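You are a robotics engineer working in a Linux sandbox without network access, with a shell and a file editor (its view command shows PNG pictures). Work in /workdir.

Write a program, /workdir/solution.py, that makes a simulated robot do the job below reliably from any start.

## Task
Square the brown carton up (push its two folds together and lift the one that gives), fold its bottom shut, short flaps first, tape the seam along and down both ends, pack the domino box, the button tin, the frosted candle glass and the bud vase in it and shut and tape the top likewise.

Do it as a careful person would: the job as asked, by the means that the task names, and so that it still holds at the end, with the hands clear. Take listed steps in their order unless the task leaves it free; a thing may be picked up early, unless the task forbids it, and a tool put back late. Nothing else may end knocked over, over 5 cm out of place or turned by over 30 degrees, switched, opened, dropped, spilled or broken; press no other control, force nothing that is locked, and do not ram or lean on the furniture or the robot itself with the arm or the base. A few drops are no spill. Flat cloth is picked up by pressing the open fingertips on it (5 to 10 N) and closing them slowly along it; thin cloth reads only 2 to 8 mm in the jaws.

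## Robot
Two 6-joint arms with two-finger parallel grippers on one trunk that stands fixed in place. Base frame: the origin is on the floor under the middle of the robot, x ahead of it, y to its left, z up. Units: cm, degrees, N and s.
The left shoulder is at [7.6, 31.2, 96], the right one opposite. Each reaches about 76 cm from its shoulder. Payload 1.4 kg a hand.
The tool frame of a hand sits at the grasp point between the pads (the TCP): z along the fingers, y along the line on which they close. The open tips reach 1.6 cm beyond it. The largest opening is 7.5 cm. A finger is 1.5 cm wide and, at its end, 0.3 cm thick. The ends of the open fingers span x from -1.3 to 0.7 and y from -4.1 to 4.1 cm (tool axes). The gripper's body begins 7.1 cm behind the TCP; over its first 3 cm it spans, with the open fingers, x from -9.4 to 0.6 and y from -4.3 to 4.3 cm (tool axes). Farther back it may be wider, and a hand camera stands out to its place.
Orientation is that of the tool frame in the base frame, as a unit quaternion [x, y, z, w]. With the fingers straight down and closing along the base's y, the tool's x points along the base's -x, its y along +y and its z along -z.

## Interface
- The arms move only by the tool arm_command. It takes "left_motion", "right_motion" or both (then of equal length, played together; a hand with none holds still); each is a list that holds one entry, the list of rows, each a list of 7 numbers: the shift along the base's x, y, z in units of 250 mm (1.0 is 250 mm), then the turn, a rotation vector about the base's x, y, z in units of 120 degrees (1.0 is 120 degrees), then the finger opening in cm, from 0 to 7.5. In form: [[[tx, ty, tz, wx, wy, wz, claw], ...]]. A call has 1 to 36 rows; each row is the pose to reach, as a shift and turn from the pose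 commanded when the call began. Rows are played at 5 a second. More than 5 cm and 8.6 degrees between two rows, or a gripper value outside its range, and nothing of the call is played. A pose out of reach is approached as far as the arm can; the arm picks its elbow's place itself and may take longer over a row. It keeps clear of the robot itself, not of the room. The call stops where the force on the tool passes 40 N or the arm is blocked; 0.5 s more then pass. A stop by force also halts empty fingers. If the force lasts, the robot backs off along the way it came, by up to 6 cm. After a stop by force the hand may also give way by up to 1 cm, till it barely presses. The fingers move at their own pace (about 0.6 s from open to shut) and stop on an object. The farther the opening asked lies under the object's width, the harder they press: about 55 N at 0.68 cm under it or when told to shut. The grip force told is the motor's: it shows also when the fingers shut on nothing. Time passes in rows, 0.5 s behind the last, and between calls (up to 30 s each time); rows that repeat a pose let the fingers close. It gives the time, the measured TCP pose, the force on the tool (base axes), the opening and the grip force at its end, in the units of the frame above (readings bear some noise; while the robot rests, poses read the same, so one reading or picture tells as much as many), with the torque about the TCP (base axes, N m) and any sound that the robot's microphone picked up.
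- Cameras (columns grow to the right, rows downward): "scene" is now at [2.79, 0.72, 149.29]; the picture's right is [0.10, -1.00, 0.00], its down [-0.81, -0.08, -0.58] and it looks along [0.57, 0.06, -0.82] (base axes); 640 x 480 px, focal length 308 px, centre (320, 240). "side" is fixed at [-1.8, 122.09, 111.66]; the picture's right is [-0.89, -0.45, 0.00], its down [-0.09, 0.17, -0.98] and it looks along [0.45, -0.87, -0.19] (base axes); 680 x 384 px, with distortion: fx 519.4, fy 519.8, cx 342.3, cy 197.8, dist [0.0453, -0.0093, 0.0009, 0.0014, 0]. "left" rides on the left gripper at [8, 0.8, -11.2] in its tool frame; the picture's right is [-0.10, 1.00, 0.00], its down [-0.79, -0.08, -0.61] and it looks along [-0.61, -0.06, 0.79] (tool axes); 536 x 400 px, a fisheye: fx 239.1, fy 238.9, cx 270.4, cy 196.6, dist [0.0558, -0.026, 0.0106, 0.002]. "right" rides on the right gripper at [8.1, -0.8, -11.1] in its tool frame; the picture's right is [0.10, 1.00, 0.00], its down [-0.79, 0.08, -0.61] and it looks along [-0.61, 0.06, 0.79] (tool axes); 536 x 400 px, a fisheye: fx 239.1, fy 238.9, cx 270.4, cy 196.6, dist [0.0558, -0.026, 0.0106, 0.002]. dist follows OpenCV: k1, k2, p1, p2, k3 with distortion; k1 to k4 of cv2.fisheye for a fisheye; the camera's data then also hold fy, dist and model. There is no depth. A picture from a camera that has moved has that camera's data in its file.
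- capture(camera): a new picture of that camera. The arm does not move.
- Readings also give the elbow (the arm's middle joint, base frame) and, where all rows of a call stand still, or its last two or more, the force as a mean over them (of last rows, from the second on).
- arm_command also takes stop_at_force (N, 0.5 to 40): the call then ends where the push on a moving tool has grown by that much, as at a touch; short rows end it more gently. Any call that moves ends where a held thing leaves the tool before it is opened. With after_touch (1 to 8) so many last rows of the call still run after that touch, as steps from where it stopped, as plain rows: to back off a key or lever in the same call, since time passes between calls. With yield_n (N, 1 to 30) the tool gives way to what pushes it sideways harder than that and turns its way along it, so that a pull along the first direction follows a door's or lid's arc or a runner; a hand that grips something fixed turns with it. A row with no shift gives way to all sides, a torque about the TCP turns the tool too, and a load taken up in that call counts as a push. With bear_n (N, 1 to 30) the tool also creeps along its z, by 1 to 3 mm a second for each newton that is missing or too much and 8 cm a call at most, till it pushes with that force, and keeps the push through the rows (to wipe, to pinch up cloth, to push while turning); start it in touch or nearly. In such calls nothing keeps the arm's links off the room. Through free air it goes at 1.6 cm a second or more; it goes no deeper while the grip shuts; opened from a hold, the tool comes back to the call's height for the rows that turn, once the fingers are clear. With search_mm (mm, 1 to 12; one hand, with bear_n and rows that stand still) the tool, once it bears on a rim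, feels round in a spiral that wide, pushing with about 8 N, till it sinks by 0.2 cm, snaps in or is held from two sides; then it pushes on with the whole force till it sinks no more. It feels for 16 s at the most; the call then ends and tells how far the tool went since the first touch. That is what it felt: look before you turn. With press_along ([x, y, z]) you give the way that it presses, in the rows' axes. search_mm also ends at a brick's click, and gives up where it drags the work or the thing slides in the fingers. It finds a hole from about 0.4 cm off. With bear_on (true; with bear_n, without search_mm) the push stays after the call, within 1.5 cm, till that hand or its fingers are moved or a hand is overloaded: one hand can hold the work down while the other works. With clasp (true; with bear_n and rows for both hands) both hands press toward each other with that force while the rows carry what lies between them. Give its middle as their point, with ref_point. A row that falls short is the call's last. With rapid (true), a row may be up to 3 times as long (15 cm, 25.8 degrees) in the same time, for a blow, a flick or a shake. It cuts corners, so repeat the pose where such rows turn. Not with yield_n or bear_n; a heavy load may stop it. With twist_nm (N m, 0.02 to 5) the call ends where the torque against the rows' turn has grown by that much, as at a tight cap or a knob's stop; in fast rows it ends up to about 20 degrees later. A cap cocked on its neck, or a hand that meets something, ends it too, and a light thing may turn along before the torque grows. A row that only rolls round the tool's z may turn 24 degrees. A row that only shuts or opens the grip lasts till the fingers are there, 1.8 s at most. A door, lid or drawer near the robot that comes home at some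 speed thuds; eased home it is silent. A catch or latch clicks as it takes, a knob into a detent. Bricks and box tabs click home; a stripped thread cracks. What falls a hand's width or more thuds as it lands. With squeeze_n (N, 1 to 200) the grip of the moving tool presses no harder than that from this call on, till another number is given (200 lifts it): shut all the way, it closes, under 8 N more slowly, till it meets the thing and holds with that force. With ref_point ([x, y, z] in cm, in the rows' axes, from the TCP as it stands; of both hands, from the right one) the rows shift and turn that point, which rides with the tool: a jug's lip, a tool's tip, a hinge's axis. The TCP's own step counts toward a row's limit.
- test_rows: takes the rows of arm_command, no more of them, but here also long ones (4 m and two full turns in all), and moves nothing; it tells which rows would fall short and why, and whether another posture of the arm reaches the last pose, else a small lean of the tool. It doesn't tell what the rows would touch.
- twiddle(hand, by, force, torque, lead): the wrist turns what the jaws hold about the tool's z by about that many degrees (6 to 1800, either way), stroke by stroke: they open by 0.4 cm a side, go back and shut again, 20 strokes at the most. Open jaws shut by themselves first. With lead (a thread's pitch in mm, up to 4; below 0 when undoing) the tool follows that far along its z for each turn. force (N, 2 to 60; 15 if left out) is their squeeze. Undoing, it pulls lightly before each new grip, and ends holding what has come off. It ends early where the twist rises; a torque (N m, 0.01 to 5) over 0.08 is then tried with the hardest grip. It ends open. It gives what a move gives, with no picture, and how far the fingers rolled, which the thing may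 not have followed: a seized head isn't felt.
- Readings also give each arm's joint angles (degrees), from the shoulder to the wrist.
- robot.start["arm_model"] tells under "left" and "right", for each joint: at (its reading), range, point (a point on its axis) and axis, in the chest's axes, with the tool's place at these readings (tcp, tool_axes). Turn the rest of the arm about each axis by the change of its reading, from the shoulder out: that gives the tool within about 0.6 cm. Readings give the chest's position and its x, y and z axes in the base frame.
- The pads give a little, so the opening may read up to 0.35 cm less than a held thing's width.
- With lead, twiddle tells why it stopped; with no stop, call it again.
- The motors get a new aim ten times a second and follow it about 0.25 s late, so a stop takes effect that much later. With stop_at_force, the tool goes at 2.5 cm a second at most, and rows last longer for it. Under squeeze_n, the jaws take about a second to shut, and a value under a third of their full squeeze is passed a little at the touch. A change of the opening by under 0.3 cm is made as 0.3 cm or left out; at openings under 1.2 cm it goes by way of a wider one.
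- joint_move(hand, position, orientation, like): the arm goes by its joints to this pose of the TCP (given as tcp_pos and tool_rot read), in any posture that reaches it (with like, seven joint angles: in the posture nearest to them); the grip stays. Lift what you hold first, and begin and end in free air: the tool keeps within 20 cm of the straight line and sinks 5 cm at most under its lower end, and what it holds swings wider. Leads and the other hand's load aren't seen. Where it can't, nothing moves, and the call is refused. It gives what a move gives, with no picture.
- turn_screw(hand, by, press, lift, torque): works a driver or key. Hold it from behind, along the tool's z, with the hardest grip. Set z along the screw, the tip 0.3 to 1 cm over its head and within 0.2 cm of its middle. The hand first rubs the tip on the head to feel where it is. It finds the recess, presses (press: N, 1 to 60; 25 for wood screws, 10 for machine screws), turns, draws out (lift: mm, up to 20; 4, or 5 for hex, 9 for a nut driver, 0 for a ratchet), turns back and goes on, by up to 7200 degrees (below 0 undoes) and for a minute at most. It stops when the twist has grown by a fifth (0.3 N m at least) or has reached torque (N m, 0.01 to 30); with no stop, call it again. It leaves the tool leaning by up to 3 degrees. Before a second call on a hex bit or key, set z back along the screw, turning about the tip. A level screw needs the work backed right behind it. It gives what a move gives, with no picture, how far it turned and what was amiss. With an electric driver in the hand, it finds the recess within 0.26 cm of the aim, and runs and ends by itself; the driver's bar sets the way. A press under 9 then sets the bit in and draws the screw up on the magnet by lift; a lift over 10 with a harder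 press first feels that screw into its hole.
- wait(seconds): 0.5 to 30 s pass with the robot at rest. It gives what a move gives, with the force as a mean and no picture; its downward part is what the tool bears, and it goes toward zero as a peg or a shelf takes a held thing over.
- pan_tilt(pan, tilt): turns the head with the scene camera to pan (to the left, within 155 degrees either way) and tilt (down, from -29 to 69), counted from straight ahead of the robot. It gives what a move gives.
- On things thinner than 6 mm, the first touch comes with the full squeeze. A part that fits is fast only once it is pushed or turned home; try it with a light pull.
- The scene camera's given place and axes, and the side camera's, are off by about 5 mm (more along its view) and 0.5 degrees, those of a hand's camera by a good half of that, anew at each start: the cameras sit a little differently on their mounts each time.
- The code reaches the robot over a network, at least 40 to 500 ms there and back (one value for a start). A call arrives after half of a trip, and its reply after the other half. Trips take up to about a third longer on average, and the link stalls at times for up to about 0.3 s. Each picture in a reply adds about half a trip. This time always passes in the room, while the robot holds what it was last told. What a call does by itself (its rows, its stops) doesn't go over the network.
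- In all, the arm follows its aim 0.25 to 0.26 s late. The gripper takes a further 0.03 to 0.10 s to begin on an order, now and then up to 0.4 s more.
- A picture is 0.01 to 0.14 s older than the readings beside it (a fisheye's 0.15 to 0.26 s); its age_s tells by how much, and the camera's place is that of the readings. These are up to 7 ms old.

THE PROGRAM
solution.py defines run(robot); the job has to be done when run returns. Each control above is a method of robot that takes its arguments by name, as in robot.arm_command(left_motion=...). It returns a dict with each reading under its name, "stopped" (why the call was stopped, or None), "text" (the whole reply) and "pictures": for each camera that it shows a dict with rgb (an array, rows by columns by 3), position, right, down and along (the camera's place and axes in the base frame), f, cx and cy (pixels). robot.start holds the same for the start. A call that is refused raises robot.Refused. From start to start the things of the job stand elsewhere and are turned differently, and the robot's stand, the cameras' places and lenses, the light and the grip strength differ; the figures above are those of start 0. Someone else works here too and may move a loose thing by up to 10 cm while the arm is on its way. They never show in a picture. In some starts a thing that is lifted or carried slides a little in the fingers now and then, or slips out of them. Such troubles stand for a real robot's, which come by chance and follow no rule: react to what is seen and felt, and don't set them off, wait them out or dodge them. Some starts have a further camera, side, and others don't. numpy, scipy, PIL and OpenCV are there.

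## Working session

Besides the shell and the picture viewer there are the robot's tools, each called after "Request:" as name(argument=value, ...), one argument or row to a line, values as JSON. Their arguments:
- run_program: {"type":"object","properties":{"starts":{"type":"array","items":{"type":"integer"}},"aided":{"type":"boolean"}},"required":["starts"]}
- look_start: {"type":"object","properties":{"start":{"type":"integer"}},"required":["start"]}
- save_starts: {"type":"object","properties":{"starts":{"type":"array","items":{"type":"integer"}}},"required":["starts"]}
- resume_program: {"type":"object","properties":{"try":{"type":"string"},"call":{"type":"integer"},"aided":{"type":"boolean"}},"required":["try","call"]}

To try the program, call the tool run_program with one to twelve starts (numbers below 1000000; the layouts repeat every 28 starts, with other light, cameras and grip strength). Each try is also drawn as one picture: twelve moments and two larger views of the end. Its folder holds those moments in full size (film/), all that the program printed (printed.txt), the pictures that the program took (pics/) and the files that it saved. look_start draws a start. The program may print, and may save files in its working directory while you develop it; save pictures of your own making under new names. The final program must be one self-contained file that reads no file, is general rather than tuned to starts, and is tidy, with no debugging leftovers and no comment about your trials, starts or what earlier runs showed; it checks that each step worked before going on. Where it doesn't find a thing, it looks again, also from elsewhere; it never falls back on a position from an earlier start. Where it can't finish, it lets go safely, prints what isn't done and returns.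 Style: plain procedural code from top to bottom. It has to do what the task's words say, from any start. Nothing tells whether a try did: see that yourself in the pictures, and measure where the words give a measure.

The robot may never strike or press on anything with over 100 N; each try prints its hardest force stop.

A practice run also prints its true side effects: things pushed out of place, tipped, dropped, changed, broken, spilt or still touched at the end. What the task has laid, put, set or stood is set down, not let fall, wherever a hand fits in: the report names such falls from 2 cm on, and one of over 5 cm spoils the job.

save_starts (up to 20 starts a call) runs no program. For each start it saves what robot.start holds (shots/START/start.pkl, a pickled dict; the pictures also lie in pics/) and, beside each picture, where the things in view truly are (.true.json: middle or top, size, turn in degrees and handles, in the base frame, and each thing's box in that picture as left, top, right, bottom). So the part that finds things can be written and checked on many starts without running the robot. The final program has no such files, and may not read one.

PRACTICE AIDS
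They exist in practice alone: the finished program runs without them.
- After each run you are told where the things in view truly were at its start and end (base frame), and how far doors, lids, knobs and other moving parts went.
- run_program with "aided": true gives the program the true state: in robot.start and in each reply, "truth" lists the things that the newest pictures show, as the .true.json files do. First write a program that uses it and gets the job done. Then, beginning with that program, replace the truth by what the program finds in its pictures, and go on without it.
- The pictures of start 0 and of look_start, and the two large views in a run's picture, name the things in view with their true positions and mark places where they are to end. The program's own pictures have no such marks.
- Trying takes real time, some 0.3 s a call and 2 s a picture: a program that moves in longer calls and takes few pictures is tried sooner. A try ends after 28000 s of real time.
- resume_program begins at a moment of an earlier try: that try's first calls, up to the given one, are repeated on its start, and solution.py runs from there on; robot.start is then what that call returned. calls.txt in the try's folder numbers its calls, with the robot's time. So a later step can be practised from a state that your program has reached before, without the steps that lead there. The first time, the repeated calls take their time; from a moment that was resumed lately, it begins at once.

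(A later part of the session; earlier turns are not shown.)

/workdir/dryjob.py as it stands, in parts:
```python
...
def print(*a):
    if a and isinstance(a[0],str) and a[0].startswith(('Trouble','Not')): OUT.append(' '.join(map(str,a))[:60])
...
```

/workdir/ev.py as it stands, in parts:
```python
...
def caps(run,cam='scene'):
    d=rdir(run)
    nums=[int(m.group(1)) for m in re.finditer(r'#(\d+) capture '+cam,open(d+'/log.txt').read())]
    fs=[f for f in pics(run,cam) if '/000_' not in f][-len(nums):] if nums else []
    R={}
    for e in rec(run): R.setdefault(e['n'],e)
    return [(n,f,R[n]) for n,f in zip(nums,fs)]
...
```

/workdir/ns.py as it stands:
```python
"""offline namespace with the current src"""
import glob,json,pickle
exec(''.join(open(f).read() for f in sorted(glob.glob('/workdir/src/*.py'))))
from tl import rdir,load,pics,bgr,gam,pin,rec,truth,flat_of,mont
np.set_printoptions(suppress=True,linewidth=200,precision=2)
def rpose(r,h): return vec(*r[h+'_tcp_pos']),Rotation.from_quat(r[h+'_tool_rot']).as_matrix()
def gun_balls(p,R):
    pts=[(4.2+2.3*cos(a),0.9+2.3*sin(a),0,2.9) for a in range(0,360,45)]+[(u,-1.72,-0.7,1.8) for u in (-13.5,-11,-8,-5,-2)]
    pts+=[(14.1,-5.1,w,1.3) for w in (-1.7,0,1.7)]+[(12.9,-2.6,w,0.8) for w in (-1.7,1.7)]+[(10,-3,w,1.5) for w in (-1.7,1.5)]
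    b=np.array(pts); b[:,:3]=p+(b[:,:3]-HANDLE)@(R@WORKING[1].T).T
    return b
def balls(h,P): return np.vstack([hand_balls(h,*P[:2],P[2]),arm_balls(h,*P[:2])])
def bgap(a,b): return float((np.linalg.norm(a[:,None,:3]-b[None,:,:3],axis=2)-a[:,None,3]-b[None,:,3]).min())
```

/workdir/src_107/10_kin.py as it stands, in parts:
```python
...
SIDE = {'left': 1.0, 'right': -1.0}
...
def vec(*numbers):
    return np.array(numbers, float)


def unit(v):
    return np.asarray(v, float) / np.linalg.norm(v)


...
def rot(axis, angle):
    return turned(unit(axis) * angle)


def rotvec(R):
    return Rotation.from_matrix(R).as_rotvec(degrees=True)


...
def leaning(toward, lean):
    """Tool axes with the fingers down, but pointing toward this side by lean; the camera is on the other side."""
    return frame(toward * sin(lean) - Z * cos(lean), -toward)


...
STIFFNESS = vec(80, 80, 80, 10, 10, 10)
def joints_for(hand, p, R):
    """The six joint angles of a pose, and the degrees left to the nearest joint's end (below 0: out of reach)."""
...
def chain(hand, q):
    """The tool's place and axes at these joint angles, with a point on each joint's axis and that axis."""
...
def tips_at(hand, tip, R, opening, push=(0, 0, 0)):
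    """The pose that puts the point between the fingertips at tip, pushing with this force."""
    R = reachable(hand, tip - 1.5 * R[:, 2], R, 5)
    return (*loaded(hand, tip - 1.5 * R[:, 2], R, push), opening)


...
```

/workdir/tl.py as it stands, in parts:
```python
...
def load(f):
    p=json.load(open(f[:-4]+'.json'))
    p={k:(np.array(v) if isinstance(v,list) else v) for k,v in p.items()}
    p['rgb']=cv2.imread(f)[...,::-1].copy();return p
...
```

Request:
run_program(
  starts=[7,14,8,10],
  aided=true,
)

```text
start 7: the program ran to its end; ended at 94 s after 55 calls; force stops 0; side effects: none; picture: runs/108_start7/film.png
truly, at the start (base frame, cm): brown carton middle [48.5, -1.9, 74.2], turned -95.0 degrees; domino box middle [53.7, 20.5, 75.7], turned -93.0 degrees; brown carton inside top [44.1, -1.5, 81.8], turned -95.0 degrees; button tin middle [70.5, 0.8, 75.7], turned 29.0 degrees; frosted candle glass middle [43.0, -36.8, 77.2], turned 110.0 degrees; bud vase middle [72.8, -19.4, 77.6], turned -68.0 degrees; brown carton back bottom flap middle [38.4, -16.1, 75.1], turned to 0.0 degrees (shut 90.0, open 0.0); short shaker middle [42.5, 30.0, 76.7], turned -101.0 degrees; brown carton right bottom flap middle [38.5, -19.6, 74.4], turned to -0.0 degrees (shut 90.0, open 0.0); brown carton back wall middle [47.3, -16.8, 75.1], turned to 178.0 degrees (shut 90.0, open 0.0); brown carton front bottom flap middle [39.6, -1.2, 74.2], turned to 0.0 degrees (shut 90.0, open 0.0); brown carton left bottom flap middle [40.3, 2.3, 74.8], turned to 0.0 degrees (shut 90.0, open 0.0); brown carton back top flap middle [56.1, -17.5, 75.1], turned to 0.0 degrees (shut 90.0, open 0.0); tall shaker middle [46.5, 16.0, 78.7], turned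 -81.0 degrees; brown carton left wall middle [48.8, 1.6, 74.8], turned to 2.0 degrees (shut 90.0, open 0.0); brown carton front top flap middle [57.4, -2.6, 74.2], turned to 0.0 degrees (shut 90.0, open 0.0)
truly, at the end (base frame, cm): brown carton middle [48.5, -1.9, 74.2], turned -95.0 degrees; domino box middle [53.7, 20.5, 75.7], turned -93.0 degrees; brown carton inside top [44.1, -1.5, 81.8], turned -95.0 degrees; button tin middle [70.5, 0.8, 75.7], turned 29.0 degrees; frosted candle glass middle [43.0, -36.8, 77.2], turned 110.0 degrees; bud vase middle [72.8, -19.4, 77.6], turned -68.0 degrees; short shaker middle [42.5, 30.0, 76.7], turned -101.0 degrees; brown carton right bottom flap middle [38.5, -19.6, 74.4], turned to -0.0 degrees (shut 90.0, open 0.0); red tape gun middle [54.9, -50.8, 76.9], turned 6.0 degrees; brown carton back bottom flap middle [38.4, -16.1, 75.1], turned to 0.0 degrees (shut 90.0, open 0.0); tall shaker middle [46.5, 16.0, 78.7], turned -81.0 degrees; brown carton back wall middle [47.3, -16.8, 75.1], turned to 178.0 degrees (shut 90.0, open 0.0)
truly, parts that move: brown carton back bottom flap turns from 90 (shut) to 0 (open) degrees: 0 at the start, 0 to 0 on the way, 0 at the end; brown carton right bottom flap turns from 90 (shut) to 0 (open) degrees: -0 at the start, -0 to -0 on the way, -0 at the end; brown carton back wall turns from 90 (shut) to 0 (open) degrees: 178 at the start, 178 to 178 on the way, 178 at the end; brown carton front bottom flap turns from 90 (shut) to 0 (open) degrees: 0 at the start, 0 to 0 on the way, 0 at the end; brown carton left bottom flap turns from 90 (shut) to 0 (open) degrees: 0 at the start, 0 to 0 on the way, 0 at the end; brown carton back top flap turns from 90 (shut) to 0 (open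) degrees: 0 at the start, 0 to 0 on the way, 0 at the end; brown carton left wall turns from 90 (shut) to 0 (open) degrees: 2 at the start, 2 to 2 on the way, 2 at the end; brown carton front top flap turns from 90 (shut) to 0 (open) degrees: 0 at the start, 0 to 0 on the way, 0 at the end
survey t=28: not found: domino box
survey t=58: not found: domino box
survey t=88: not found: domino box
GAVE UP survey

start 14: the program ran to its end; ended at 894 s after 472 calls; force stops 0; side effects: none; picture: runs/108_start14/film.png
truly, at the start (base frame, cm): brown carton middle [45.3, -4.1, 74.2], turned 10.0 degrees; domino box middle [54.1, 39.3, 75.7], turned 99.0 degrees; brown carton inside top [46.1, -8.4, 81.8], turned 10.0 degrees; button tin middle [53.9, 19.6, 75.7], turned -8.0 degrees; frosted candle glass middle [59.5, -23.2, 77.2], turned 123.0 degrees; bud vase middle [44.8, -22.7, 77.6], turned 128.0 degrees; short shaker middle [37.5, 40.0, 76.7], turned -101.0 degrees; tall shaker middle [41.5, 26.0, 78.7], turned -81.0 degrees; red tape gun middle [49.9, -40.8, 76.9], turned 6.0 degrees
truly, at the end (base frame, cm): brown carton middle [48.7, -8.2, 86.6], turned -12.0 degrees; domino box middle [54.1, 39.3, 75.7], turned 99.0 degrees; brown carton inside top [50.3, -0.7, 91.1], turned -12.0 degrees; button tin middle [43.5, 48.4, 75.7], turned 32.0 degrees; frosted candle glass middle [66.6, -19.9, 77.2], turned 43.0 degrees; bud vase middle [66.9, -31.2, 77.6], turned 84.0 degrees; short shaker middle [37.5, 40.0, 76.7], turned -101.0 degrees; tall shaker middle [41.5, 26.0, 78.7], turned -81.0 degrees; red tape gun middle [49.4, -41.0, 76.9], turned 5.0 degrees; brown carton front bottom flap middle [49.5, -4.5, 91.7],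 turned to 90.3 degrees (shut 90.0, open 0.0)
truly, parts that move: brown carton left bottom flap turns from 90 (shut) to 0 (open) degrees: 0 at the start, -0.6 to 171 on the way, 90.8 at the end; brown carton left top flap turns from 90 (shut) to 0 (open) degrees: 0 at the start, -1.4 to 0.4 on the way, -1.2 at the end; brown carton front top flap turns from 90 (shut) to 0 (open) degrees: 0 at the start, 0 to 5.1 on the way, 0.8 at the end; brown carton front bottom flap turns from 90 (shut) to 0 (open) degrees: 0 at the start, -5.6 to 90.4 on the way, 90.3 at the end; brown carton left wall turns from 90 (shut) to 0 (open) degrees: 2 at the start, 2 to 124.7 on the way, 88 at the end; brown carton back top flap turns from 90 (shut) to 0 (open) degrees: 0 at the start, -1.3 to 8.2 on the way, 0.7 at the end; brown carton back bottom flap turns from 90 (shut) to 0 (open) degrees: 0 at the start, -6.4 to 90.4 on the way, 90.4 at the end; brown carton back wall turns from 90 (shut) to 0 (open) degrees: 178 at the start, 55.3 to 178 on the way, 92 at the end
make_room t=66: the bud vase is not where it was
make_room t=201: the frosted candle glass is not where it was
GAVE UP seal

start 8: the program ran to its end; ended at 856 s after 421 calls; force stops 0; side effects: none; picture: runs/108_start8/film.png
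truly, at the start (base frame, cm): brown carton middle [45.1, -1.6, 74.2], turned -64.0 degrees; domino box middle [53.4, 36.6, 75.7], turned 164.0 degrees; brown carton inside top [41.1, -3.6, 81.8], turned -64.0 degrees; button tin middle [70.7, 3.8, 75.7], turned 74.0 degrees; frosted candle glass middle [65.8, -30.7, 77.2], turned 18.0 degrees; bud vase middle [69.1, -7.2, 77.6], turned 29.0 degrees; brown carton front bottom flap middle [37.1, -5.5, 74.2], turned to 0.0 degrees (shut 90.0, open 0.0); tall shaker middle [46.5, 21.0, 78.7], turned -81.0 degrees; brown carton left bottom flap middle [35.9, -2.2, 74.8], turned to 0.0 degrees (shut 90.0, open 0.0); brown carton back bottom flap middle [43.7, -19.0, 75.1], turned to 0.0 degrees (shut 90.0, open 0.0); brown carton left wall middle [43.6, 1.6, 74.8], turned to 2.0 degrees (shut 90.0, open 0.0); brown carton left top flap middle [51.2, 5.3, 74.8], turned to 0.0 degrees (shut 90.0, open 0.0); brown carton back wall middle [51.7, -15.1, 75.1], turned to 178.0 degrees (shut 90.0, open 0.0); brown carton front top flap middle [53.1, 2.3, 74.2], turned to 0.0 degrees (shut 90.0, open 0.0); short shaker middle [42.5, 35.0, 76.7], turned -101.0 degrees; brown carton back top flap middle [59.7, -11.2, 75.1], turned to 0.0 degrees (shut 90.0, open 0.0)
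truly, at the end (base frame, cm): brown carton middle [45.8, -9.7, 86.6], turned -1.0 degrees; domino box middle [53.4, 36.6, 75.7], turned 164.0 degrees; brown carton inside top [45.9, -2.1, 91.1], turned -1.0 degrees; button tin middle [58.5, 24.9, 75.7], turned -27.0 degrees; frosted candle glass middle [67.5, -34.9, 77.2], turned -41.0 degrees; bud vase middle [67.4, -16.5, 77.6], turned -5.0 degrees; short shaker middle [42.5, 35.0, 76.7], turned -101.0 degrees; tall shaker middle [46.5, 21.0, 78.7], turned -81.0 degrees; red tape gun middle [54.9, -46.2, 76.9], turned 7.0 degrees; brown carton front bottom flap middle [45.9, -5.9, 91.7], turned to 90.3 degrees (shut 90.0, open 0.0); brown carton left bottom flap middle [38.8, -2.0, 91.3], turned to 90.2 degrees (shut 90.0, open 0.0); brown carton back wall middle [46.5, 5.6, 86.6], turned to 91.7 degrees (shut 90.0, open 0.0); brown carton left wall middle [35.0, -1.9, 86.6], turned to 88.3 degrees (shut 90.0, open 0.0)
truly, parts that move: brown carton front bottom flap turns from 90 (shut) to 0 (open) degrees: 0 at the start, -4.9 to 90.4 on the way, 90.3 at the end; brown carton left bottom flap turns from 90 (shut) to 0 (open) degrees: 0 at the start, -1.4 to 170.1 on the way, 90.2 at the end; brown carton back bottom flap turns from 90 (shut) to 0 (open) degrees: 0 at the start, -8.8 to 90.4 on the way, 90.3 at the end; brown carton left wall turns from 90 (shut) to 0 (open) degrees: 2 at the start, 2 to 127.5 on the way, 88.3 at the end; brown carton left top flap turns from 90 (shut) to 0 (open) degrees: 0 at the start, -1.4 to 0 on the way, -1.2 at the end; brown carton back wall turns from 90 (shut) to 0 (open) degrees: 178 at the start, 52.5 to 178 on the way, 91.7 at the end; brown carton front top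 flap turns from 90 (shut) to 0 (open) degrees: 0 at the start, -1.3 to 5.4 on the way, 0.8 at the end; brown carton back top flap turns from 90 (shut) to 0 (open) degrees: 0 at the start, -0.6 to 8.8 on the way, 1 at the end
open_carton t=289: a flap is stuck
GAVE UP turn_over

start 10: the program ran to its end; ended at 257 s after 116 calls; force stops 0; side effects: none; picture: runs/108_start10/film.png
truly, at the start (base frame, cm): brown carton middle [50.0, -5.0, 74.2], turned -105.0 degrees; domino box middle [69.4, 21.9, 75.7], turned 158.0 degrees; brown carton inside top [45.7, -3.9, 81.8], turned -105.0 degrees; button tin middle [70.5, 1.9, 75.7], turned -127.0 degrees; frosted candle glass middle [61.6, -31.9, 77.2], turned -142.0 degrees; bud vase middle [71.4, -8.1, 77.6], turned 104.0 degrees; brown carton back bottom flap middle [37.6, -17.3, 75.1], turned to 0.0 degrees (shut 90.0, open 0.0); brown carton right bottom flap middle [37.1, -20.7, 74.4], turned to -0.0 degrees (shut 90.0, open 0.0); brown carton back wall middle [46.2, -19.5, 75.1], turned to 178.0 degrees (shut 90.0, open 0.0); short shaker middle [42.5, 35.0, 76.7], turned -101.0 degrees; brown carton front bottom flap middle [41.5, -2.8, 74.2], turned to 0.0 degrees (shut 90.0, open 0.0); brown carton back top flap middle [54.8, -21.8, 75.1], turned to 0.0 degrees (shut 90.0, open 0.0); brown carton left bottom flap middle [42.7, 0.5, 74.8], turned to 0.0 degrees (shut 90.0, open 0.0); brown carton left wall middle [50.9, -1.6, 74.8], turned to 2.0 degrees (shut 90.0, open 0.0); tall shaker middle [46.5, 21.0, 78.7], turned -81.0 degrees; brown carton front top flap middle [58.6, -7.3, 74.2], turned to 0.0 degrees (shut 90.0, open 0.0)
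truly, at the end (base frame, cm): brown carton middle [47.2, -6.4, 74.2], turned -111.0 degrees; domino box middle [69.4, 21.9, 75.7], turned 158.0 degrees; brown carton inside top [43.0, -4.8, 81.8], turned -111.0 degrees; button tin middle [70.5, 1.9, 75.7], turned -127.0 degrees; frosted candle glass middle [67.7, -31.9, 77.2], turned 174.0 degrees; bud vase middle [71.4, -8.1, 77.6], turned 104.0 degrees; short shaker middle [42.5, 35.0, 76.7], turned -101.0 degrees; tall shaker middle [46.5, 21.0, 78.7], turned -81.0 degrees; brown carton right wall middle [40.7, -23.7, 74.4], turned to 2.0 degrees (shut 90.0, open 0.0); brown carton right bottom flap middle [32.7, -20.7, 74.4], turned to -0.0 degrees (shut 90.0, open 0.0); brown carton back wall middle [41.9, -20.4, 75.1], turned to 178.0 degrees (shut 90.0, open 0.0); brown carton back bottom flap middle [33.6, -17.3, 75.1], turned to 0.0 degrees (shut 90.0, open 0.0); red tape gun middle [55.7, -46.5, 76.9], turned 7.0 degrees; brown carton back top flap middle [50.2, -23.5, 75.1], turned to 0.5 degrees (shut 90.0, open 0.0)
truly, parts that move: brown carton back bottom flap turns from 90 (shut) to 0 (open) degrees: 0 at the start, 0 to 0 on the way, 0 at the end; brown carton right bottom flap turns from 90 (shut) to 0 (open) degrees: -0 at the start, -0 to -0 on the way, -0 at the end; brown carton back wall turns from 90 (shut) to 0 (open) degrees: 178 at the start, 178 to 178 on the way, 178 at the end; brown carton front bottom flap turns from 90 (shut) to 0 (open) degrees: 0 at the start, 0 to 0 on the way, 0 at the end; brown carton back top flap turns from 90 (shut) to 0 (open) degrees: 0 at the start, 0 to 0.5 on the way, 0.5 at the end; brown carton left bottom flap turns from 90 (shut) to 0 (open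) degrees: 0 at the start, 0 to 0 on the way, 0 at the end; brown carton left wall turns from 90 (shut) to 0 (open) degrees: 2 at the start, 2 to 2 on the way, 2 at the end; brown carton front top flap turns from 90 (shut) to 0 (open) degrees: 0 at the start, 0 to 0 on the way, 0 at the end
make_room t=46: the frosted candle glass is not where it was
GAVE UP place_flat
```

```bash
cd /workdir && grep -v '^#' runs/108_start7/log.txt | cut -c1-250 | head -12; echo; grep -v '^#' runs/108_start10/log.txt | cut -c1-220 | head -60; cat > t1.py <<'EOF'
from ev import *
c=caps('108_start7'); print([x[0] for x in c])
a=[gam(bgr(load(f)['rgb']),0.75) for n,f,e in (c[0],c[3])]
cv2.imwrite('v/a.png',np.hstack(a))
EOF
./py t1.py
```

```text
MARK 1 survey  0 t=0
flat 1.0 0.5 13.9
    look box UNSEEN ?; tin [0.3, -0.8] -5; vase [0.3, -0.7]; glass [0.1, -0.8]; tall [0.3, -0.4] -8; short [0.2, -0.6] -2; gun [0.2, -0.8] 0
{'flat': array([ 48. , -18.9,  74. ]), 'folding': array([42. , -5.4]), 'packing': array([43. , -5.4]), 'bottom': (array([47.8, -4.4]), np.float64(71.6)), 'top': (array([47.8, -4.4]), np.float64(71.6))}
calibrate (array([ 0.7, -0.2]), np.float64(0.9322319454189266)) (array([ 0.2, -0.7]), np.float64(0.9433085241571915))
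    look box UNSEEN ?; tin [-0.1, -0.3] -5; vase [-0.1, -0.3]; glass [-0.2, -0.4]; tall [-0.2, 0.0] -6; short [-0.2, -0.2] -1; gun [-0.1, -0.4] 0
    look box UNSEEN ?; tin [0.1, -0.3] -2; vase [0.1, -0.3]; glass [-0.2, -0.4]; tall ?; short [0.0, -0.0] 2; gun ?
    look box UNSEEN ?; tin [-0.3, -0.3] -5; vase [-0.2, -0.3]; glass [-0.4, -0.3]; tall ?; short [-0.3, -0.2] -1; gun ?
IN 
Trouble: not found: domino box
MARK 1 survey  18 t=33
    look box UNSEEN ?; tin [-0.1, -0.3] -4; vase [-0.1, -0.3]; glass [-0.3, -0.4]; tall [-0.1, 0.0] -4; short [-0.3, -0.2] -0; gun [-0.2, -0.4] 1

MARK 1 survey  0 t=0
flat 1.0 0.5 19.4
    look box [-0.8, -0.3] 2; tin [-0.7, -0.2] -4; vase [-0.7, -0.1]; glass [-0.7, -0.1]; tall [-0.5, -0.1] -4; short [-0.6, -0.2] -2; gun [-0.5, -0.1] 0
{'flat': array([ 47.6, -13.6,  74. ]), 'folding': array([42. , -3.5]), 'packing': array([43. , -3.5]), 'bottom': (array([46.,  0.]), 76.0), 'top': (array([44.5,  0.9]), np.float64(76.9))}
calibrate (array([-0.3,  0.1]), np.float64(0.8711984168372167)) (array([-0.6,  0.2]), np.float64(0.9109780792319482))
    look box [-0.5, -0.5] 1; tin [-0.2, -0.3] -4; vase [-0.3, -0.2]; glass [-0.4, -0.2]; tall [-0.1, -0.2] -2; short [-0.2, -0.4] 1; gun [-0.1, -0.2] 1
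(array([ 48.6, -51.3]), 5) (array([ 46.9, -48.6]), 34)
MARK 2 move_gun gun aside 8 t=17
    look box [-0.5, -0.5] 1; tin [-0.2, -0.3] -4; vase [-0.4, -0.2]; glass [-0.4, -0.2]; tall [-0.1, -0.2] -3; short [-0.2, -0.3] -1; gun [-0.2, -0.2] 1
hand sees tape gun 6.0 [0.  0.7] 0.0
width tape gun 22.0
    red tape gun c=[54.9, -46.0, 76.9] y=7.0 t=0
MARK 2 move_gun gun aside 21 t=40
    look box [-0.5, -0.5] 1; tin [-0.2, -0.3] -4; vase [-0.3, -0.3]; glass [-0.3, -0.2]; tall [-0.1, -0.2] -2; short [-0.2, -0.4] 1; gun [-0.2, -0.2] 1
MARK 3 make_room  22 t=40
    see 10705/0.98 (1) [ 48.  -12.6  74.3] turn -14.2 shear -88.7 flaps [0.0, 0.0, 0.0, 0.0] ERR [-0.1 -0.5 -0.3] 0.6 max 0.7
     wall 2.0 bot - 0 - -0 [ 48.1 -12.2  74.7] 75.3
    look box [-0.5, -0.5] 1; tin [-0.2, -0.3] -4; vase [-0.4, -0.3]; glass [-0.3, -0.2]; tall [-0.1, -0.2] -2; short [-0.2, -0.3] -0; gun [-0.2, -0.1] 2
plan frosted candle glass ('right', (45, 35, 0, 0, 0), (array([ 67., -32.]), np.float64(-46.87787744728536)))
hand sees frosted candle glass 1.4 [0.4 0.4] 0.0
IN make_room:1518 <genexpr>:1518
Trouble: the frosted candle glass is not where it was
MARK 3 make_room  28 t=54
    see 10702/0.98 (1) [ 48.1 -12.6  74.3] turn -14.5 shear -88.7 flaps [0.0, 0.0, 0.0, 0.0] ERR [-0.  -0.4 -0.3] 0.2 max 0.7
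     wall 2.0 bot - 0 - -0 [ 48.1 -12.2  74.7] 75.3
    look box [-0.5, -0.5] 1; tin [-0.2, -0.3] -4; vase [-0.4, -0.3]; glass [-0.3, -0.2]; tall [-0.1, -0.2] -3; short [-0.2, -0.3] -0; gun [-0.2, -0.2] 0
plan frosted candle glass ('right', (45, 35, 0, 0, 0), (array([ 67., -32.]), np.float64(-46.87787744728536)))
hand sees frosted candle glass 1.5 [0.3 0.3] 0.0
width frosted candle glass 52.4
    frosted candle glass c=[61.6, -31.8, 77.2] y=-141.0 t=1
MARK 3 make_room  44 t=85
    see 10698/0.98 (1) [ 48.1 -12.6  74.3] turn -14.5 shear -88.7 flaps [0.0, 0.0, 0.0, 0.0] ERR [-0.  -0.4 -0.3] 0.2 max 0.7
     wall 2.0 bot - 0 - -0 [ 48.1 -12.2  74.7] 75.3
    look box [-0.5, -0.5] 1; tin [-0.2, -0.3] -4; vase [-0.3, -0.3]; glass [-0.4, -0.1]; tall [-0.1, -0.2] -2; short [-0.2, -0.4] -1; gun [-0.2, -0.1] 1
MARK 4 place_flat  46 t=85
    see 10706/0.99 (1) [ 48.  -12.6  74.3] turn -14.5 shear -88.7 flaps [0.0, 0.0, 0.0, 0.0] ERR [-0.1 -0.4 -0.3] 0.2 max 0.7
     wall 2.0 bot - 0 - -0 [ 48.1 -12.2  74.7] 75.3
MARK 4 place_flat  53 t=104
    see 11209/0.99 11213/0.99 (2) [ 45.7 -14.   74.3] turn -14.2 shear -88.7 flaps [0.0, 0.0, 0.0, 0.0] ERR [-0.2 -0.5 -0.3] 0.0 max 0.7
     wall 2.0 bot - 0 - -0 [ 45.9 -13.6  74.7] 75.8
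MARK 4 place_flat  60 t=123
    see 11253/0.98 11264/0.99 (2) [ 45.5 -13.8  74.3] turn -15.7 shear -88.7 flaps [0.0, 0.0, 0.0, 0.0] ERR [-0.2 -0.4 -0.3] -0.2 max 0.7
     wall 2.0 bot - 0 - -0 [ 45.6 -13.6  74.7] 74.6
MARK 4 place_flat  67 t=141
    see 11290/0.98 11315/0.99 (2) [ 45.2 -13.8  74.3] turn -15.8 shear -88.7 flaps [0.0, 0.0, 0.0, 0.0] ERR [-0.1 -0.5 -0.3] 0.7 max 0.7
     wall 2.0 bot - 0 - -0 [ 45.4 -13.5  74.7] 73.4
MARK 4 place_flat  74 t=159
    see 11302/0.99 11373/0.98 (2) [ 45.  -13.8  74.3] turn -17.3 shear -88.7 flaps [0.0, 0.0, 0.0, 0.0] ERR [-0.1 -0.4 -0.3] 0.4 max 0.7
     wall 2.0 bot - 0 - -0 [ 45.1 -13.5  74.7] 72.2
MARK 4 place_flat  81 t=178
    see 11298/0.99 11409/0.99 (2) [ 44.8 -13.7  74.3] turn -18.3 shear -88.7 flaps [0.0, 0.0, 0.0, 0.0] ERR [-0.1 -0.4 -0.3] 0.2 max 0.7
     wall 2.0 bot - 0 - -0 [ 45.  -13.4  74.7] 71.7
MARK 4 place_flat  88 t=196
    see 11303/0.98 11450/0.99 (2) [ 44.6 -13.7  74.3] turn -19.2 shear -88.7 flaps [0.0, 0.0, 0.0, 0.0] ERR [-0.1 -0.4 -0.3] 0.1 max 0.7
     wall 2.0 bot - 0 - -0 [ 44.7 -13.4  74.7] 70.6
MARK 4 place_flat  95 t=215
    see 11306/0.98 11488/0.99 (2) [ 44.5 -13.8  74.3] turn -19.8 shear -88.7 flaps [0.0, 0.0, 0.0, 0.0] ERR [-0.2 -0.5 -0.3] 0.3 max 0.7
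     wall 2.0 bot - 0 - -0 [ 44.6 -13.3  74.7] 69.8
MARK 5 move_gun gun home 102 t=234
    look box [-0.5, -0.5] 1; tin [-0.2, -0.3] -4; vase [-0.3, -0.3]; glass [-0.4, -0.1]; tall [-0.1, -0.2] -4; short [-0.2, -0.4] -1; gun [-0.2, -0.2] 1
[3, 5, 8, 11, 15, 21, 23, 26, 29, 33, 39, 41, 44, 47, 51, 55]
```

View /workdir/v/a.png

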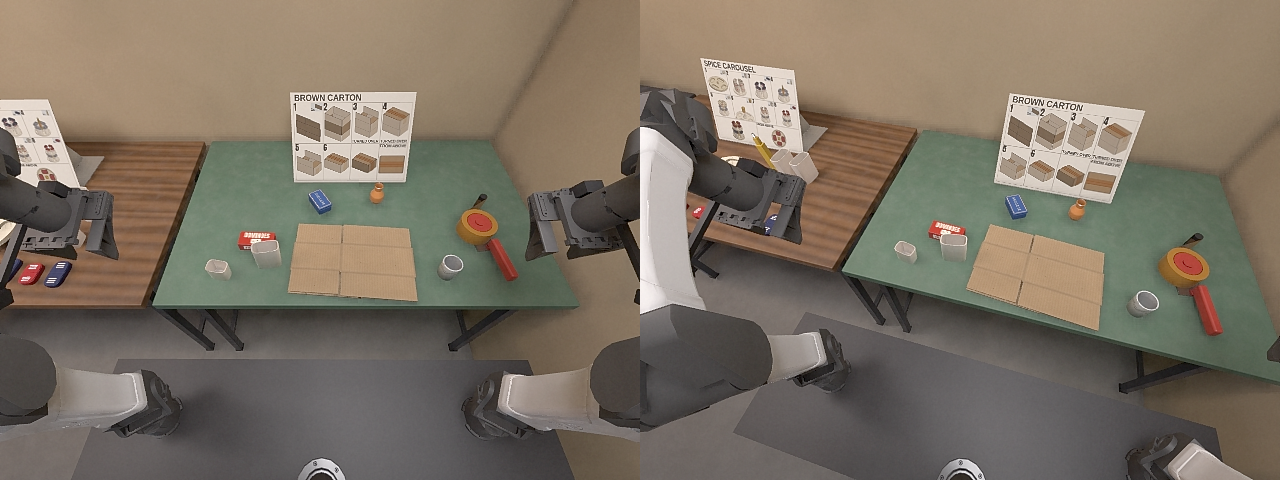

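```bash
cd /workdir && sed -n '/MARK 4 place_flat  46/,/MARK 4 place_flat  67/p' runs/108_start10/log.txt | grep '^#' | cut -c1-240; cat > t1.py <<'EOF'
from ev import *
c=caps('108_start10'); print([x[0] for x in c])
a=[gam(bgr(load(f)['rgb']),0.75)[60:340,140:620] for n,f,e in c if n in (47,54,96)]
cv2.imwrite('v/a.png',np.hstack(a))
EOF
./py t1.py
```

```text
#47 capture scene
#48 t=91 | L [48.5 -2.6 92.3] e[-0.3 -0.2 -0.1] r[ 0.  0. -0.] F[0. 0. 0.] g0.00 | R [ 46.5 -22.7  92.2] e[ 0.2  0.  -0.2] r[-0. -0. -0.] F[-1.  0.  1.] g0.00  
#49 t=93 | L [48.  -2.4 78.3] e[-0.8  0.  -0.6] r[ 1.  1. -0.] F[ 0. -0.  1.] g0.00 | R [ 45.6 -22.9  78.7] e[-0.7 -0.2 -0.2] r[-1.  2. -0.] F[ 1.  1. -0.] g0.00  
#50 t=95 | L [47.8 -2.2 76.8] e[ 0.9 -1.2  3.1] r[-2. -3.  0.] F[ 2. -1. -9.] g0.00 | R [ 45.1 -23.1  76.3] e[0.9 0.1 1.6] r[ 0. -2. -0.] F[ 2.  1. -8.] g0.00  
#51 t=98 | L [45.  -4.  76.9] e[ 4.6 -1.3  3.8] r[ -4. -10.   1.] F[-3. -2. -9.] g0.00 | R [ 50.5 -25.3  76.3] e[-0.1  0.   0.1] r[0. 0. 0.] F[ 0. -0. -1.] g0.00  
#52 t=100 | L [45.9 -3.2 92.1] e[-0.   0.2 -0.3] r[ 1.  0. -0.] F[-0. -0.  1.] g0.00 | R [ 48.3 -23.7  92.5] e[-0.1  0.1  0.1] r[ 0.  0. -0.] F[ 0. -0. -0.] g0.00  
#53 t=104 | L [ 29.8  42.1 106.1] e[-0.2  0.1  0.1] r[-0.  0.  1.] F[ 1. -0. -1.] g7.50 | R [ 29.7 -41.9 105.6] e[-0.3  0.1 -0.4] r[1. 1. 0.] F[-0. -0.  2.] g7.50  
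#54 capture scene
#55 t=110 | L [46.3 -4.  92.3] e[-0.2 -0.2 -0.1] r[ 0.  0. -0.] F[ 0. -0.  0.] g0.00 | R [ 44.1 -24.3  92.2] e[ 0.1 -0.2 -0.1] r[-0. -0. -0.] F[-1.  0.  1.] g0.00  
#56 t=111 | L [45.8 -3.6 78.4] e[-0.7  0.1 -0.5] r[1. 1. 0.] F[ 1. -0.  1.] g0.00 | R [ 43.1 -24.5  78.5] e[-0.8 -0.3 -0.4] r[-0.  2. -0.] F[1. 0. 0.] g0.00  
#57 t=114 | L [45.7 -3.7 76.8] e[ 1.  -1.4  3. ] r[-2. -3.  0.] F[ 2. -1. -9.] g0.00 | R [ 42.9 -24.5  76.3] e[ 0.9 -0.   1.4] r[ 0. -2. -1.] F[ 2.  1. -9.] g0.00  
#58 t=116 | L [45.3 -3.5 76.8] e[ 4.9 -4.3  4.3] r[ -9. -11.   0.] F[-3.  3. -8.] g0.00 | R [ 51.1 -23.9  76.7] e[ 0.1 -0.1  0.1] r[-0. -0.  0.] F[-0.  0. -0.] g0.00  
#59 t=119 | L [46.3 -3.7 92.1] e[ 0.4 -0.3 -0.3] r[-0. -1.  0.] F[-1.  1.  1.] g0.00 | R [ 48.8 -23.7  92.6] e[0.4 0.1 0.2] r[ 1. -1. -0.] F[-0. -0. -0.] g0.00  
#60 t=123 | L [ 29.6  42.  106.3] e[-0.4  0.   0.3] r[0. 0. 1.] F[ 1.  0. -2.] g7.47 | R [ 29.6 -41.9 105.6] e[-0.4  0.1 -0.4] r[1. 1. 0.] F[ 0. -0.  2.] g7.49  
#61 capture scene
#62 t=128 | L [45.9 -3.7 92.1] e[-0.4 -0.1 -0.3] r[ 0.  1. -0.] F[0. 0. 1.] g0.00 | R [ 43.9 -24.1  92.3] e[ 0.3 -0.1 -0.1] r[-0. -0. -0.] F[-1.  0.  1.] g0.00  
#63 t=130 | L [45.5 -3.5 78.2] e[-0.8  0.1 -0.7] r[1. 1. 0.] F[ 0. -0.  1.] g0.00 | R [ 42.6 -24.3  78.5] e[-1.  -0.3 -0.4] r[-1.  2. -0.] F[1. 0. 0.] g0.00  
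#64 t=132 | L [45.5 -3.5 76.8] e[ 0.9 -1.4  3. ] r[-2. -3.  0.] F[ 2. -1. -9.] g0.00 | R [ 42.6 -24.4  76.3] e[1.  0.  1.4] r[ 0. -2. -0.] F[ 2.  1. -8.] g0.00  
#65 t=134 | L [45.  -3.6 76.8] e[ 5.  -3.8  4.2] r[ -8. -11.   1.] F[-3.  2. -8.] g0.00 | R [ 51.4 -24.   76.7] e[ 0.2 -0.1  0.2] r[-0. -0.  0.] F[ 0.  0. -1.] g0.00  
#66 t=137 | L [45.9 -3.3 91.7] e[ 0.1  0.1 -0.7] r[1. 0. 0.] F[-1.  0.  2.] g0.00 | R [ 48.7 -23.8  92.5] e[0.2 0.  0.1] r[ 0. -0. -0.] F[-0. -0. -0.] g0.00  
#67 t=141 | L [ 29.8  41.9 106.1] e[-0.2 -0.1  0.1] r[-0.  0.  1.] F[ 1.  0. -1.] g7.50 | R [ 29.6 -41.9 106. ] e[-0.4  0.1 -0. ] r[1. 1. 0.] F[ 1. -0. -0.] g7.50  
[3, 5, 8, 9, 22, 23, 24, 29, 30, 45, 46, 47, 54, 61, 68, 75, 82, 89, 96, 103, 116]
```

View /workdir/v/a.png

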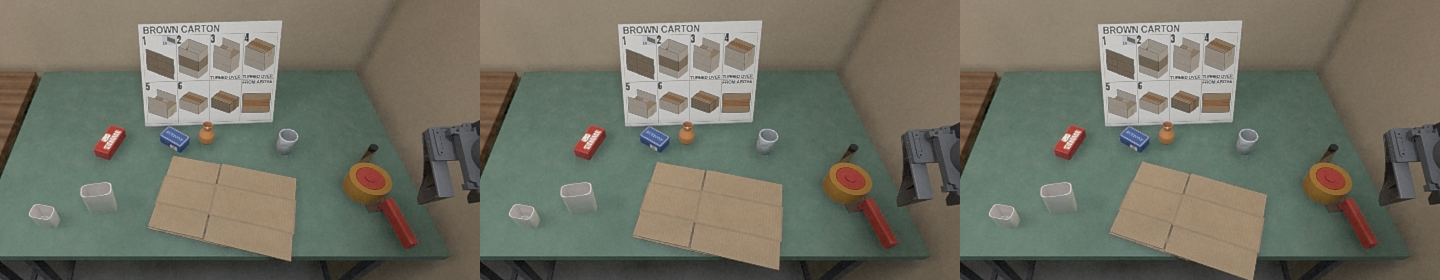

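```bash
cd /workdir && cat > t1.py <<'EOF'
from ev import *
for h,t in (('right',(44,-24)),('right',(52,-24)),('right',(56,-14)),('left',(48,-3)),('left',(55,-6))):
  t=vec(*t,75); r=unit(vec(t[0]-6,t[1]-30*SIDE[h],0))
  for name,R in (('old',leaning(rot(Z,-30*SIDE[h])@X,22)),)+tuple((l,leaning(r,l)) for l in (10,0,-10,-20)):
    p,R2,_=tips_at(h,t,R,0)
    q=joints_for(h,p,R2)[0]; _,_,P,Ax=chain(h,q); J=np.cross(Ax,(t-P)/100); C=J.T@np.diag(1/STIFFNESS)@J*100
    B=np.column_stack([r,np.cross(Z,r),Z]); C=B.T@C@B
    print(h,t[:2],name,'dev %.0f'%np.linalg.norm(rotvec(R2@R.T)),'Crr %.2f Ctt %.2f Czz %.2f Crz %.2f Ctz %.2f'%(C[0,0],C[1,1],C[2,2],C[0,2],C[1,2]))
EOF
./py t1.py; grep -h -A7 'MARK 4 place_flat' runs/108_start14/log.txt runs/108_start8/log.txt | grep -v capture | cut -c1-220 | head -40
```

```text
right [ 44. -24.] old dev 0 Crr 0.94 Ctt 0.53 Czz 0.26 Crz 0.35 Ctz 0.01
right [ 44. -24.] 10 dev 0 Crr 0.94 Ctt 0.53 Czz 0.22 Crz 0.20 Ctz 0.00
right [ 44. -24.] 0 dev 0 Crr 0.90 Ctt 0.53 Czz 0.22 Crz 0.07 Ctz 0.00
right [ 44. -24.] -10 dev 0 Crr 0.80 Ctt 0.53 Czz 0.27 Crz -0.06 Ctz 0.00
right [ 44. -24.] -20 dev 0 Crr 0.67 Ctt 0.53 Czz 0.35 Crz -0.15 Ctz 0.00
right [ 52. -24.] old dev 0 Crr 0.90 Ctt 0.62 Czz 0.36 Crz 0.37 Ctz 0.01
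right [ 52. -24.] 10 dev 0 Crr 0.89 Ctt 0.62 Czz 0.31 Crz 0.22 Ctz 0.00
right [ 52. -24.] 0 dev 0 Crr 0.83 Ctt 0.62 Czz 0.32 Crz 0.08 Ctz -0.00
right [ 52. -24.] -10 dev 6 Crr 0.78 Ctt 0.62 Czz 0.33 Crz 0.03 Ctz -0.00
right [ 52. -24.] -20 dev 16 Crr 0.79 Ctt 0.62 Czz 0.33 Crz 0.03 Ctz -0.01
right [ 56. -14.] old dev 0 Crr 0.86 Ctt 0.69 Czz 0.45 Crz 0.39 Ctz 0.01
right [ 56. -14.] 10 dev 0 Crr 0.83 Ctt 0.69 Czz 0.40 Crz 0.22 Ctz -0.00
right [ 56. -14.] 0 dev 11 Crr 0.83 Ctt 0.69 Czz 0.40 Crz 0.22 Ctz -0.01
right [ 56. -14.] -10 dev 23 Crr 0.83 Ctt 0.69 Czz 0.40 Crz 0.24 Ctz -0.03
right [ 56. -14.] -20 dev 33 Crr 0.82 Ctt 0.69 Czz 0.41 Crz 0.24 Ctz -0.04
left [48. -3.] old dev 0 Crr 0.85 Ctt 0.70 Czz 0.46 Crz 0.40 Ctz 0.00
left [48. -3.] 10 dev 1 Crr 0.82 Ctt 0.70 Czz 0.41 Crz 0.24 Ctz 0.00
left [48. -3.] 0 dev 15 Crr 0.81 Ctt 0.70 Czz 0.42 Crz 0.24 Ctz 0.04
left [48. -3.] -10 dev 30 Crr 0.77 Ctt 0.68 Czz 0.44 Crz 0.25 Ctz 0.08
left [48. -3.] -20 dev 42 Crr 0.75 Ctt 0.67 Czz 0.46 Crz 0.24 Ctz 0.09
left [55. -6.] old dev 8 Crr 0.75 Ctt 0.81 Czz 0.64 Crz 0.46 Ctz 0.02
left [55. -6.] 10 dev 24 Crr 0.72 Ctt 0.79 Czz 0.65 Crz 0.46 Ctz 0.04
left [55. -6.] 0 dev 39 Crr 0.66 Ctt 0.77 Czz 0.68 Crz 0.44 Ctz 0.06
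left [55. -6.] -10 dev 45 Crr 0.64 Ctt 0.76 Czz 0.66 Crz 0.38 Ctz 0.08
left [55. -6.] -20 dev 45 Crr 0.67 Ctt 0.78 Czz 0.66 Crz 0.40 Ctz 0.08
MARK 4 place_flat  78 t=128
    see 6130/1.00 (1) [53.4 -2.8 74.3] turn 100.1 shear -88.7 flaps [0.0, 0.0, 0.0, 0.0]
#80 t=132 | L [49.7  6.8 92.1] e[ 0.1 -0.2 -0.3] r[-0. -0.  0.] F[-1.  0.  1.] g0.00 | R [ 56.2 -12.1  91.9] e[ 0.1  0.4 -0.5] r[ 0. -0.  0.] F[-1. -1.  1.] g0.00  
#81 t=134 | L [49.1  7.  78.8] e[-0.5  0.  -0.1] r[1. 1. 0.] F[ 1. -0. -0.] g0.00 | R [ 55.4 -12.3  78.3] e[-0.7  0.3 -0.6] r[-1.  1. -0.] F[ 0. -0.  1.] g0.00  
#82 t=136 | L [49.   6.9 77. ] e[ 1.4 -1.1  2.9] r[-2. -3.  0.] F[  2.  -1. -10.] g0.00 | R [ 55.3 -12.4  76.8] e[1.4 0.9 3.1] r[ 1. -4. -0.] F[ 2.  1. -9.] g0.00  
#83 t=139 | L [56.   3.4 77.4] e[-0.  -0.7  1.7] r[-2. -1. -1.] F[ 2. -0. -5.] g0.00 | R [ 47.4 -14.5  76.9] e[6.5 2.2 3.5] r[  5. -14.  -0.] F[-4. -1. -9.] g0.00  
#84 t=142 | L [54.4  4.5 93.2] e[ 0.4 -0.3  0.8] r[-1. -2.  0.] F[-1.  0. -1.] g0.00 | R [ 47.8 -14.5  92.4] e[ 0.2  0.1 -0. ] r[ 0. -1. -0.] F[-1. -0.  0.] g0.00  
--
MARK 4 place_flat  85 t=145
    see 6360/1.00 6358/1.00 (2) [51.4 -5.3 74.3] turn 67.9 shear -88.7 flaps [0.0, 0.0, 0.0, 0.0]
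#87 t=149 | L [47.4  4.3 92.1] e[-0.3 -0.1 -0.3] r[-0. -0. -0.] F[-0.  0.  1.] g0.00 | R [ 54.  -14.6  92.4] e[-0.1  0.4 -0. ] r[ 0. -0.  0.] F[-0. -0.  0.] g0.00  
#88 t=151 | L [47.   4.5 78.4] e[-0.7  0.1 -0.5] r[1. 1. 0.] F[ 0. -0.  1.] g0.00 | R [ 53.5 -14.8  78.6] e[-0.7  0.2 -0.3] r[-0.  2. -0.] F[1. 0. 0.] g0.00  
#89 t=153 | L [46.9  4.6 76.9] e[ 1.2 -1.1  2.8] r[-2. -3.  0.] F[ 2. -1. -9.] g0.00 | R [ 53.3 -14.8  76.8] e[1.3 0.9 2.9] r[ 1. -3. -0.] F[ 2.  1. -9.] g0.00  
#90 t=156 | L [55.   1.6 77.3] e[ 0.7 -0.8  1.6] r[-2. -2. -1.] F[ 1.  0. -4.] g0.00 | R [ 45.6 -16.5  76.8] e[6.6 2.1 3.3] r[  5. -14.  -0.] F[-4. -1. -9.] g0.00  
#91 t=158 | L [52.1  2.6 92.3] e[-0.2 -0.2 -0.1] r[-1.  0. -0.] F[-0.  1.  0.] g0.00 | R [ 45.9 -16.7  92.2] e[ 0.1 -0.  -0.2] r[ 0. -0. -0.] F[-1. -0.  1.] g0.00  
--
MARK 4 place_flat  92 t=162
    see 6391/0.99 6363/1.00 (2) [50.4 -7.6 74.3] turn 32.2 shear -88.7 flaps [0.0, 0.0, 0.0, 0.0] ERR [ 0.6 -0.2 -0.3] 0.8 max 0.9
#94 t=167 | L [47.   2.3 92.4] e[-0.1  0.   0. ] r[-0. -0.  0.] F[-0.  0. -0.] g0.00 | R [ 53.1 -17.1  92. ] e[ 0.4  0.4 -0.4] r[ 0. -0. -0.] F[-1. -0.  2.] g0.00  
#95 t=168 | L [46.6  2.6 78.4] e[-0.6  0.3 -0.5] r[1. 1. 0.] F[ 0. -0.  1.] g0.00 | R [ 51.9 -17.5  78.3] e[-0.9 -0.  -0.6] r[-0.  2. -0.] F[ 1. -0.  1.] g0.00  
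#96 t=170 | L [46.6  2.5 76.8] e[ 1.4 -1.   2.8] r[-2. -3.  0.] F[ 2. -1. -9.] g0.00 | R [ 52.  -17.4  76.9] e[1.5 0.7 2.7] r[ 1. -3. -0.] F[ 2.  1. -9.] g0.00  
#97 t=173 | L [53.7  0.4 77.8] e[ 1.2 -1.2  2. ] r[-3. -3. -1.] F[ 0.  1. -4.] g0.00 | R [ 44.5 -18.   76.7] e[6.6 1.7 3. ] r[  4. -14.  -0.] F[-4. -1. -9.] g0.00  
#98 t=176 | L [50.9  1.3 93.3] e[ 0.6 -0.3  0.9] r[-2. -2. -0.] F[-0.  0. -2.] g0.00 | R [ 45.3 -18.1  92.7] e[0.6 0.1 0.3] r[ 0. -1.  0.] F[-1. -0. -0.] g0.00  
--
MARK 4 place_flat  99 t=179
    see 6542/0.99 6541/0.99 (2) [48.8 -8.3 74.3] turn 6.8 shear -88.7 flaps [0.0, 0.0, 0.0, 0.0] ERR [ 0.5 -0.2 -0.3] 0.7 max 0.8
#101 t=184 | L [47.6  1.8 92.3] e[-0.2 -0.2 -0.1] r[-0. -0. -0.] F[-0.  0.  0.] g0.00 | R [ 49.2 -18.1  92.5] e[0.3 0.4 0.1] r[ 0. -1. -0.] F[-0. -0.  0.] g0.00  
#102 t=185 | L [47.2  2.  78.5] e[-0.5  0.1 -0.4] r[1. 1. 0.] F[ 0. -0.  1.] g0.00 | R [ 48.1 -18.6  78.5] e[-0.8 -0.  -0.4] r[-0.  2. -0.] F[1. 0. 1.] g0.00  
#103 t=187 | L [47.1  2.  76.8] e[ 1.3 -1.3  2.8] r[-2. -3.  0.] F[ 2. -1. -9.] g0.00 | R [ 48.2 -18.5  76.9] e[1.4 0.6 2.4] r[ 1. -3. -0.] F[  2.   1. -10.] g0.00  
#104 t=190 | L [51.5  2.1 77.6] e[ 1.2 -0.7  2. ] r[-1. -3. -0.] F[ 1. -1. -5.] g0.00 | R [ 46.4 -18.6  76.7] e[6.4 1.  3.1] r[  3. -14.  -1.] F[-4.  0. -9.] g0.00  
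#105 t=192 | L [48.6  1.9 92.2] e[ 0.5 -0.1 -0.1] r[-1. -1.  0.] F[-1.  1.  1.] g0.00 | R [ 47.6 -18.6  92.4] e[ 0.7 -0.1  0. ] r[ 0. -1. -0.] F[-1. -0.  1.] g0.00  
--
MARK 4 place_flat  106 t=196
    see 6630/0.99 6624/0.99 (2) [48.1 -8.6 74.3] turn 5.1 shear -88.7 flaps [0.0, 0.0, 0.0, 0.0] ERR [ 0.5 -0.3 -0.3] 0.7 max 0.8
     wall 2.0 bot - 0 - 0 [47.6 -8.4 74.7] -85.0
MARK 5 prepare domino box 107 t=196
    look box [0.2, 0.0] 0; tin [-0.1, -0.4] 7; vase [0.4, 0.1]; glass [0.5, -0.1]; tall [0.4, -0.1] -2; short [0.2, -0.2] 1; gun [0.6, 0.2] 0
MARK 6 prepare button tin 108 t=196
--
MARK 4 place_flat  40 t=67
```

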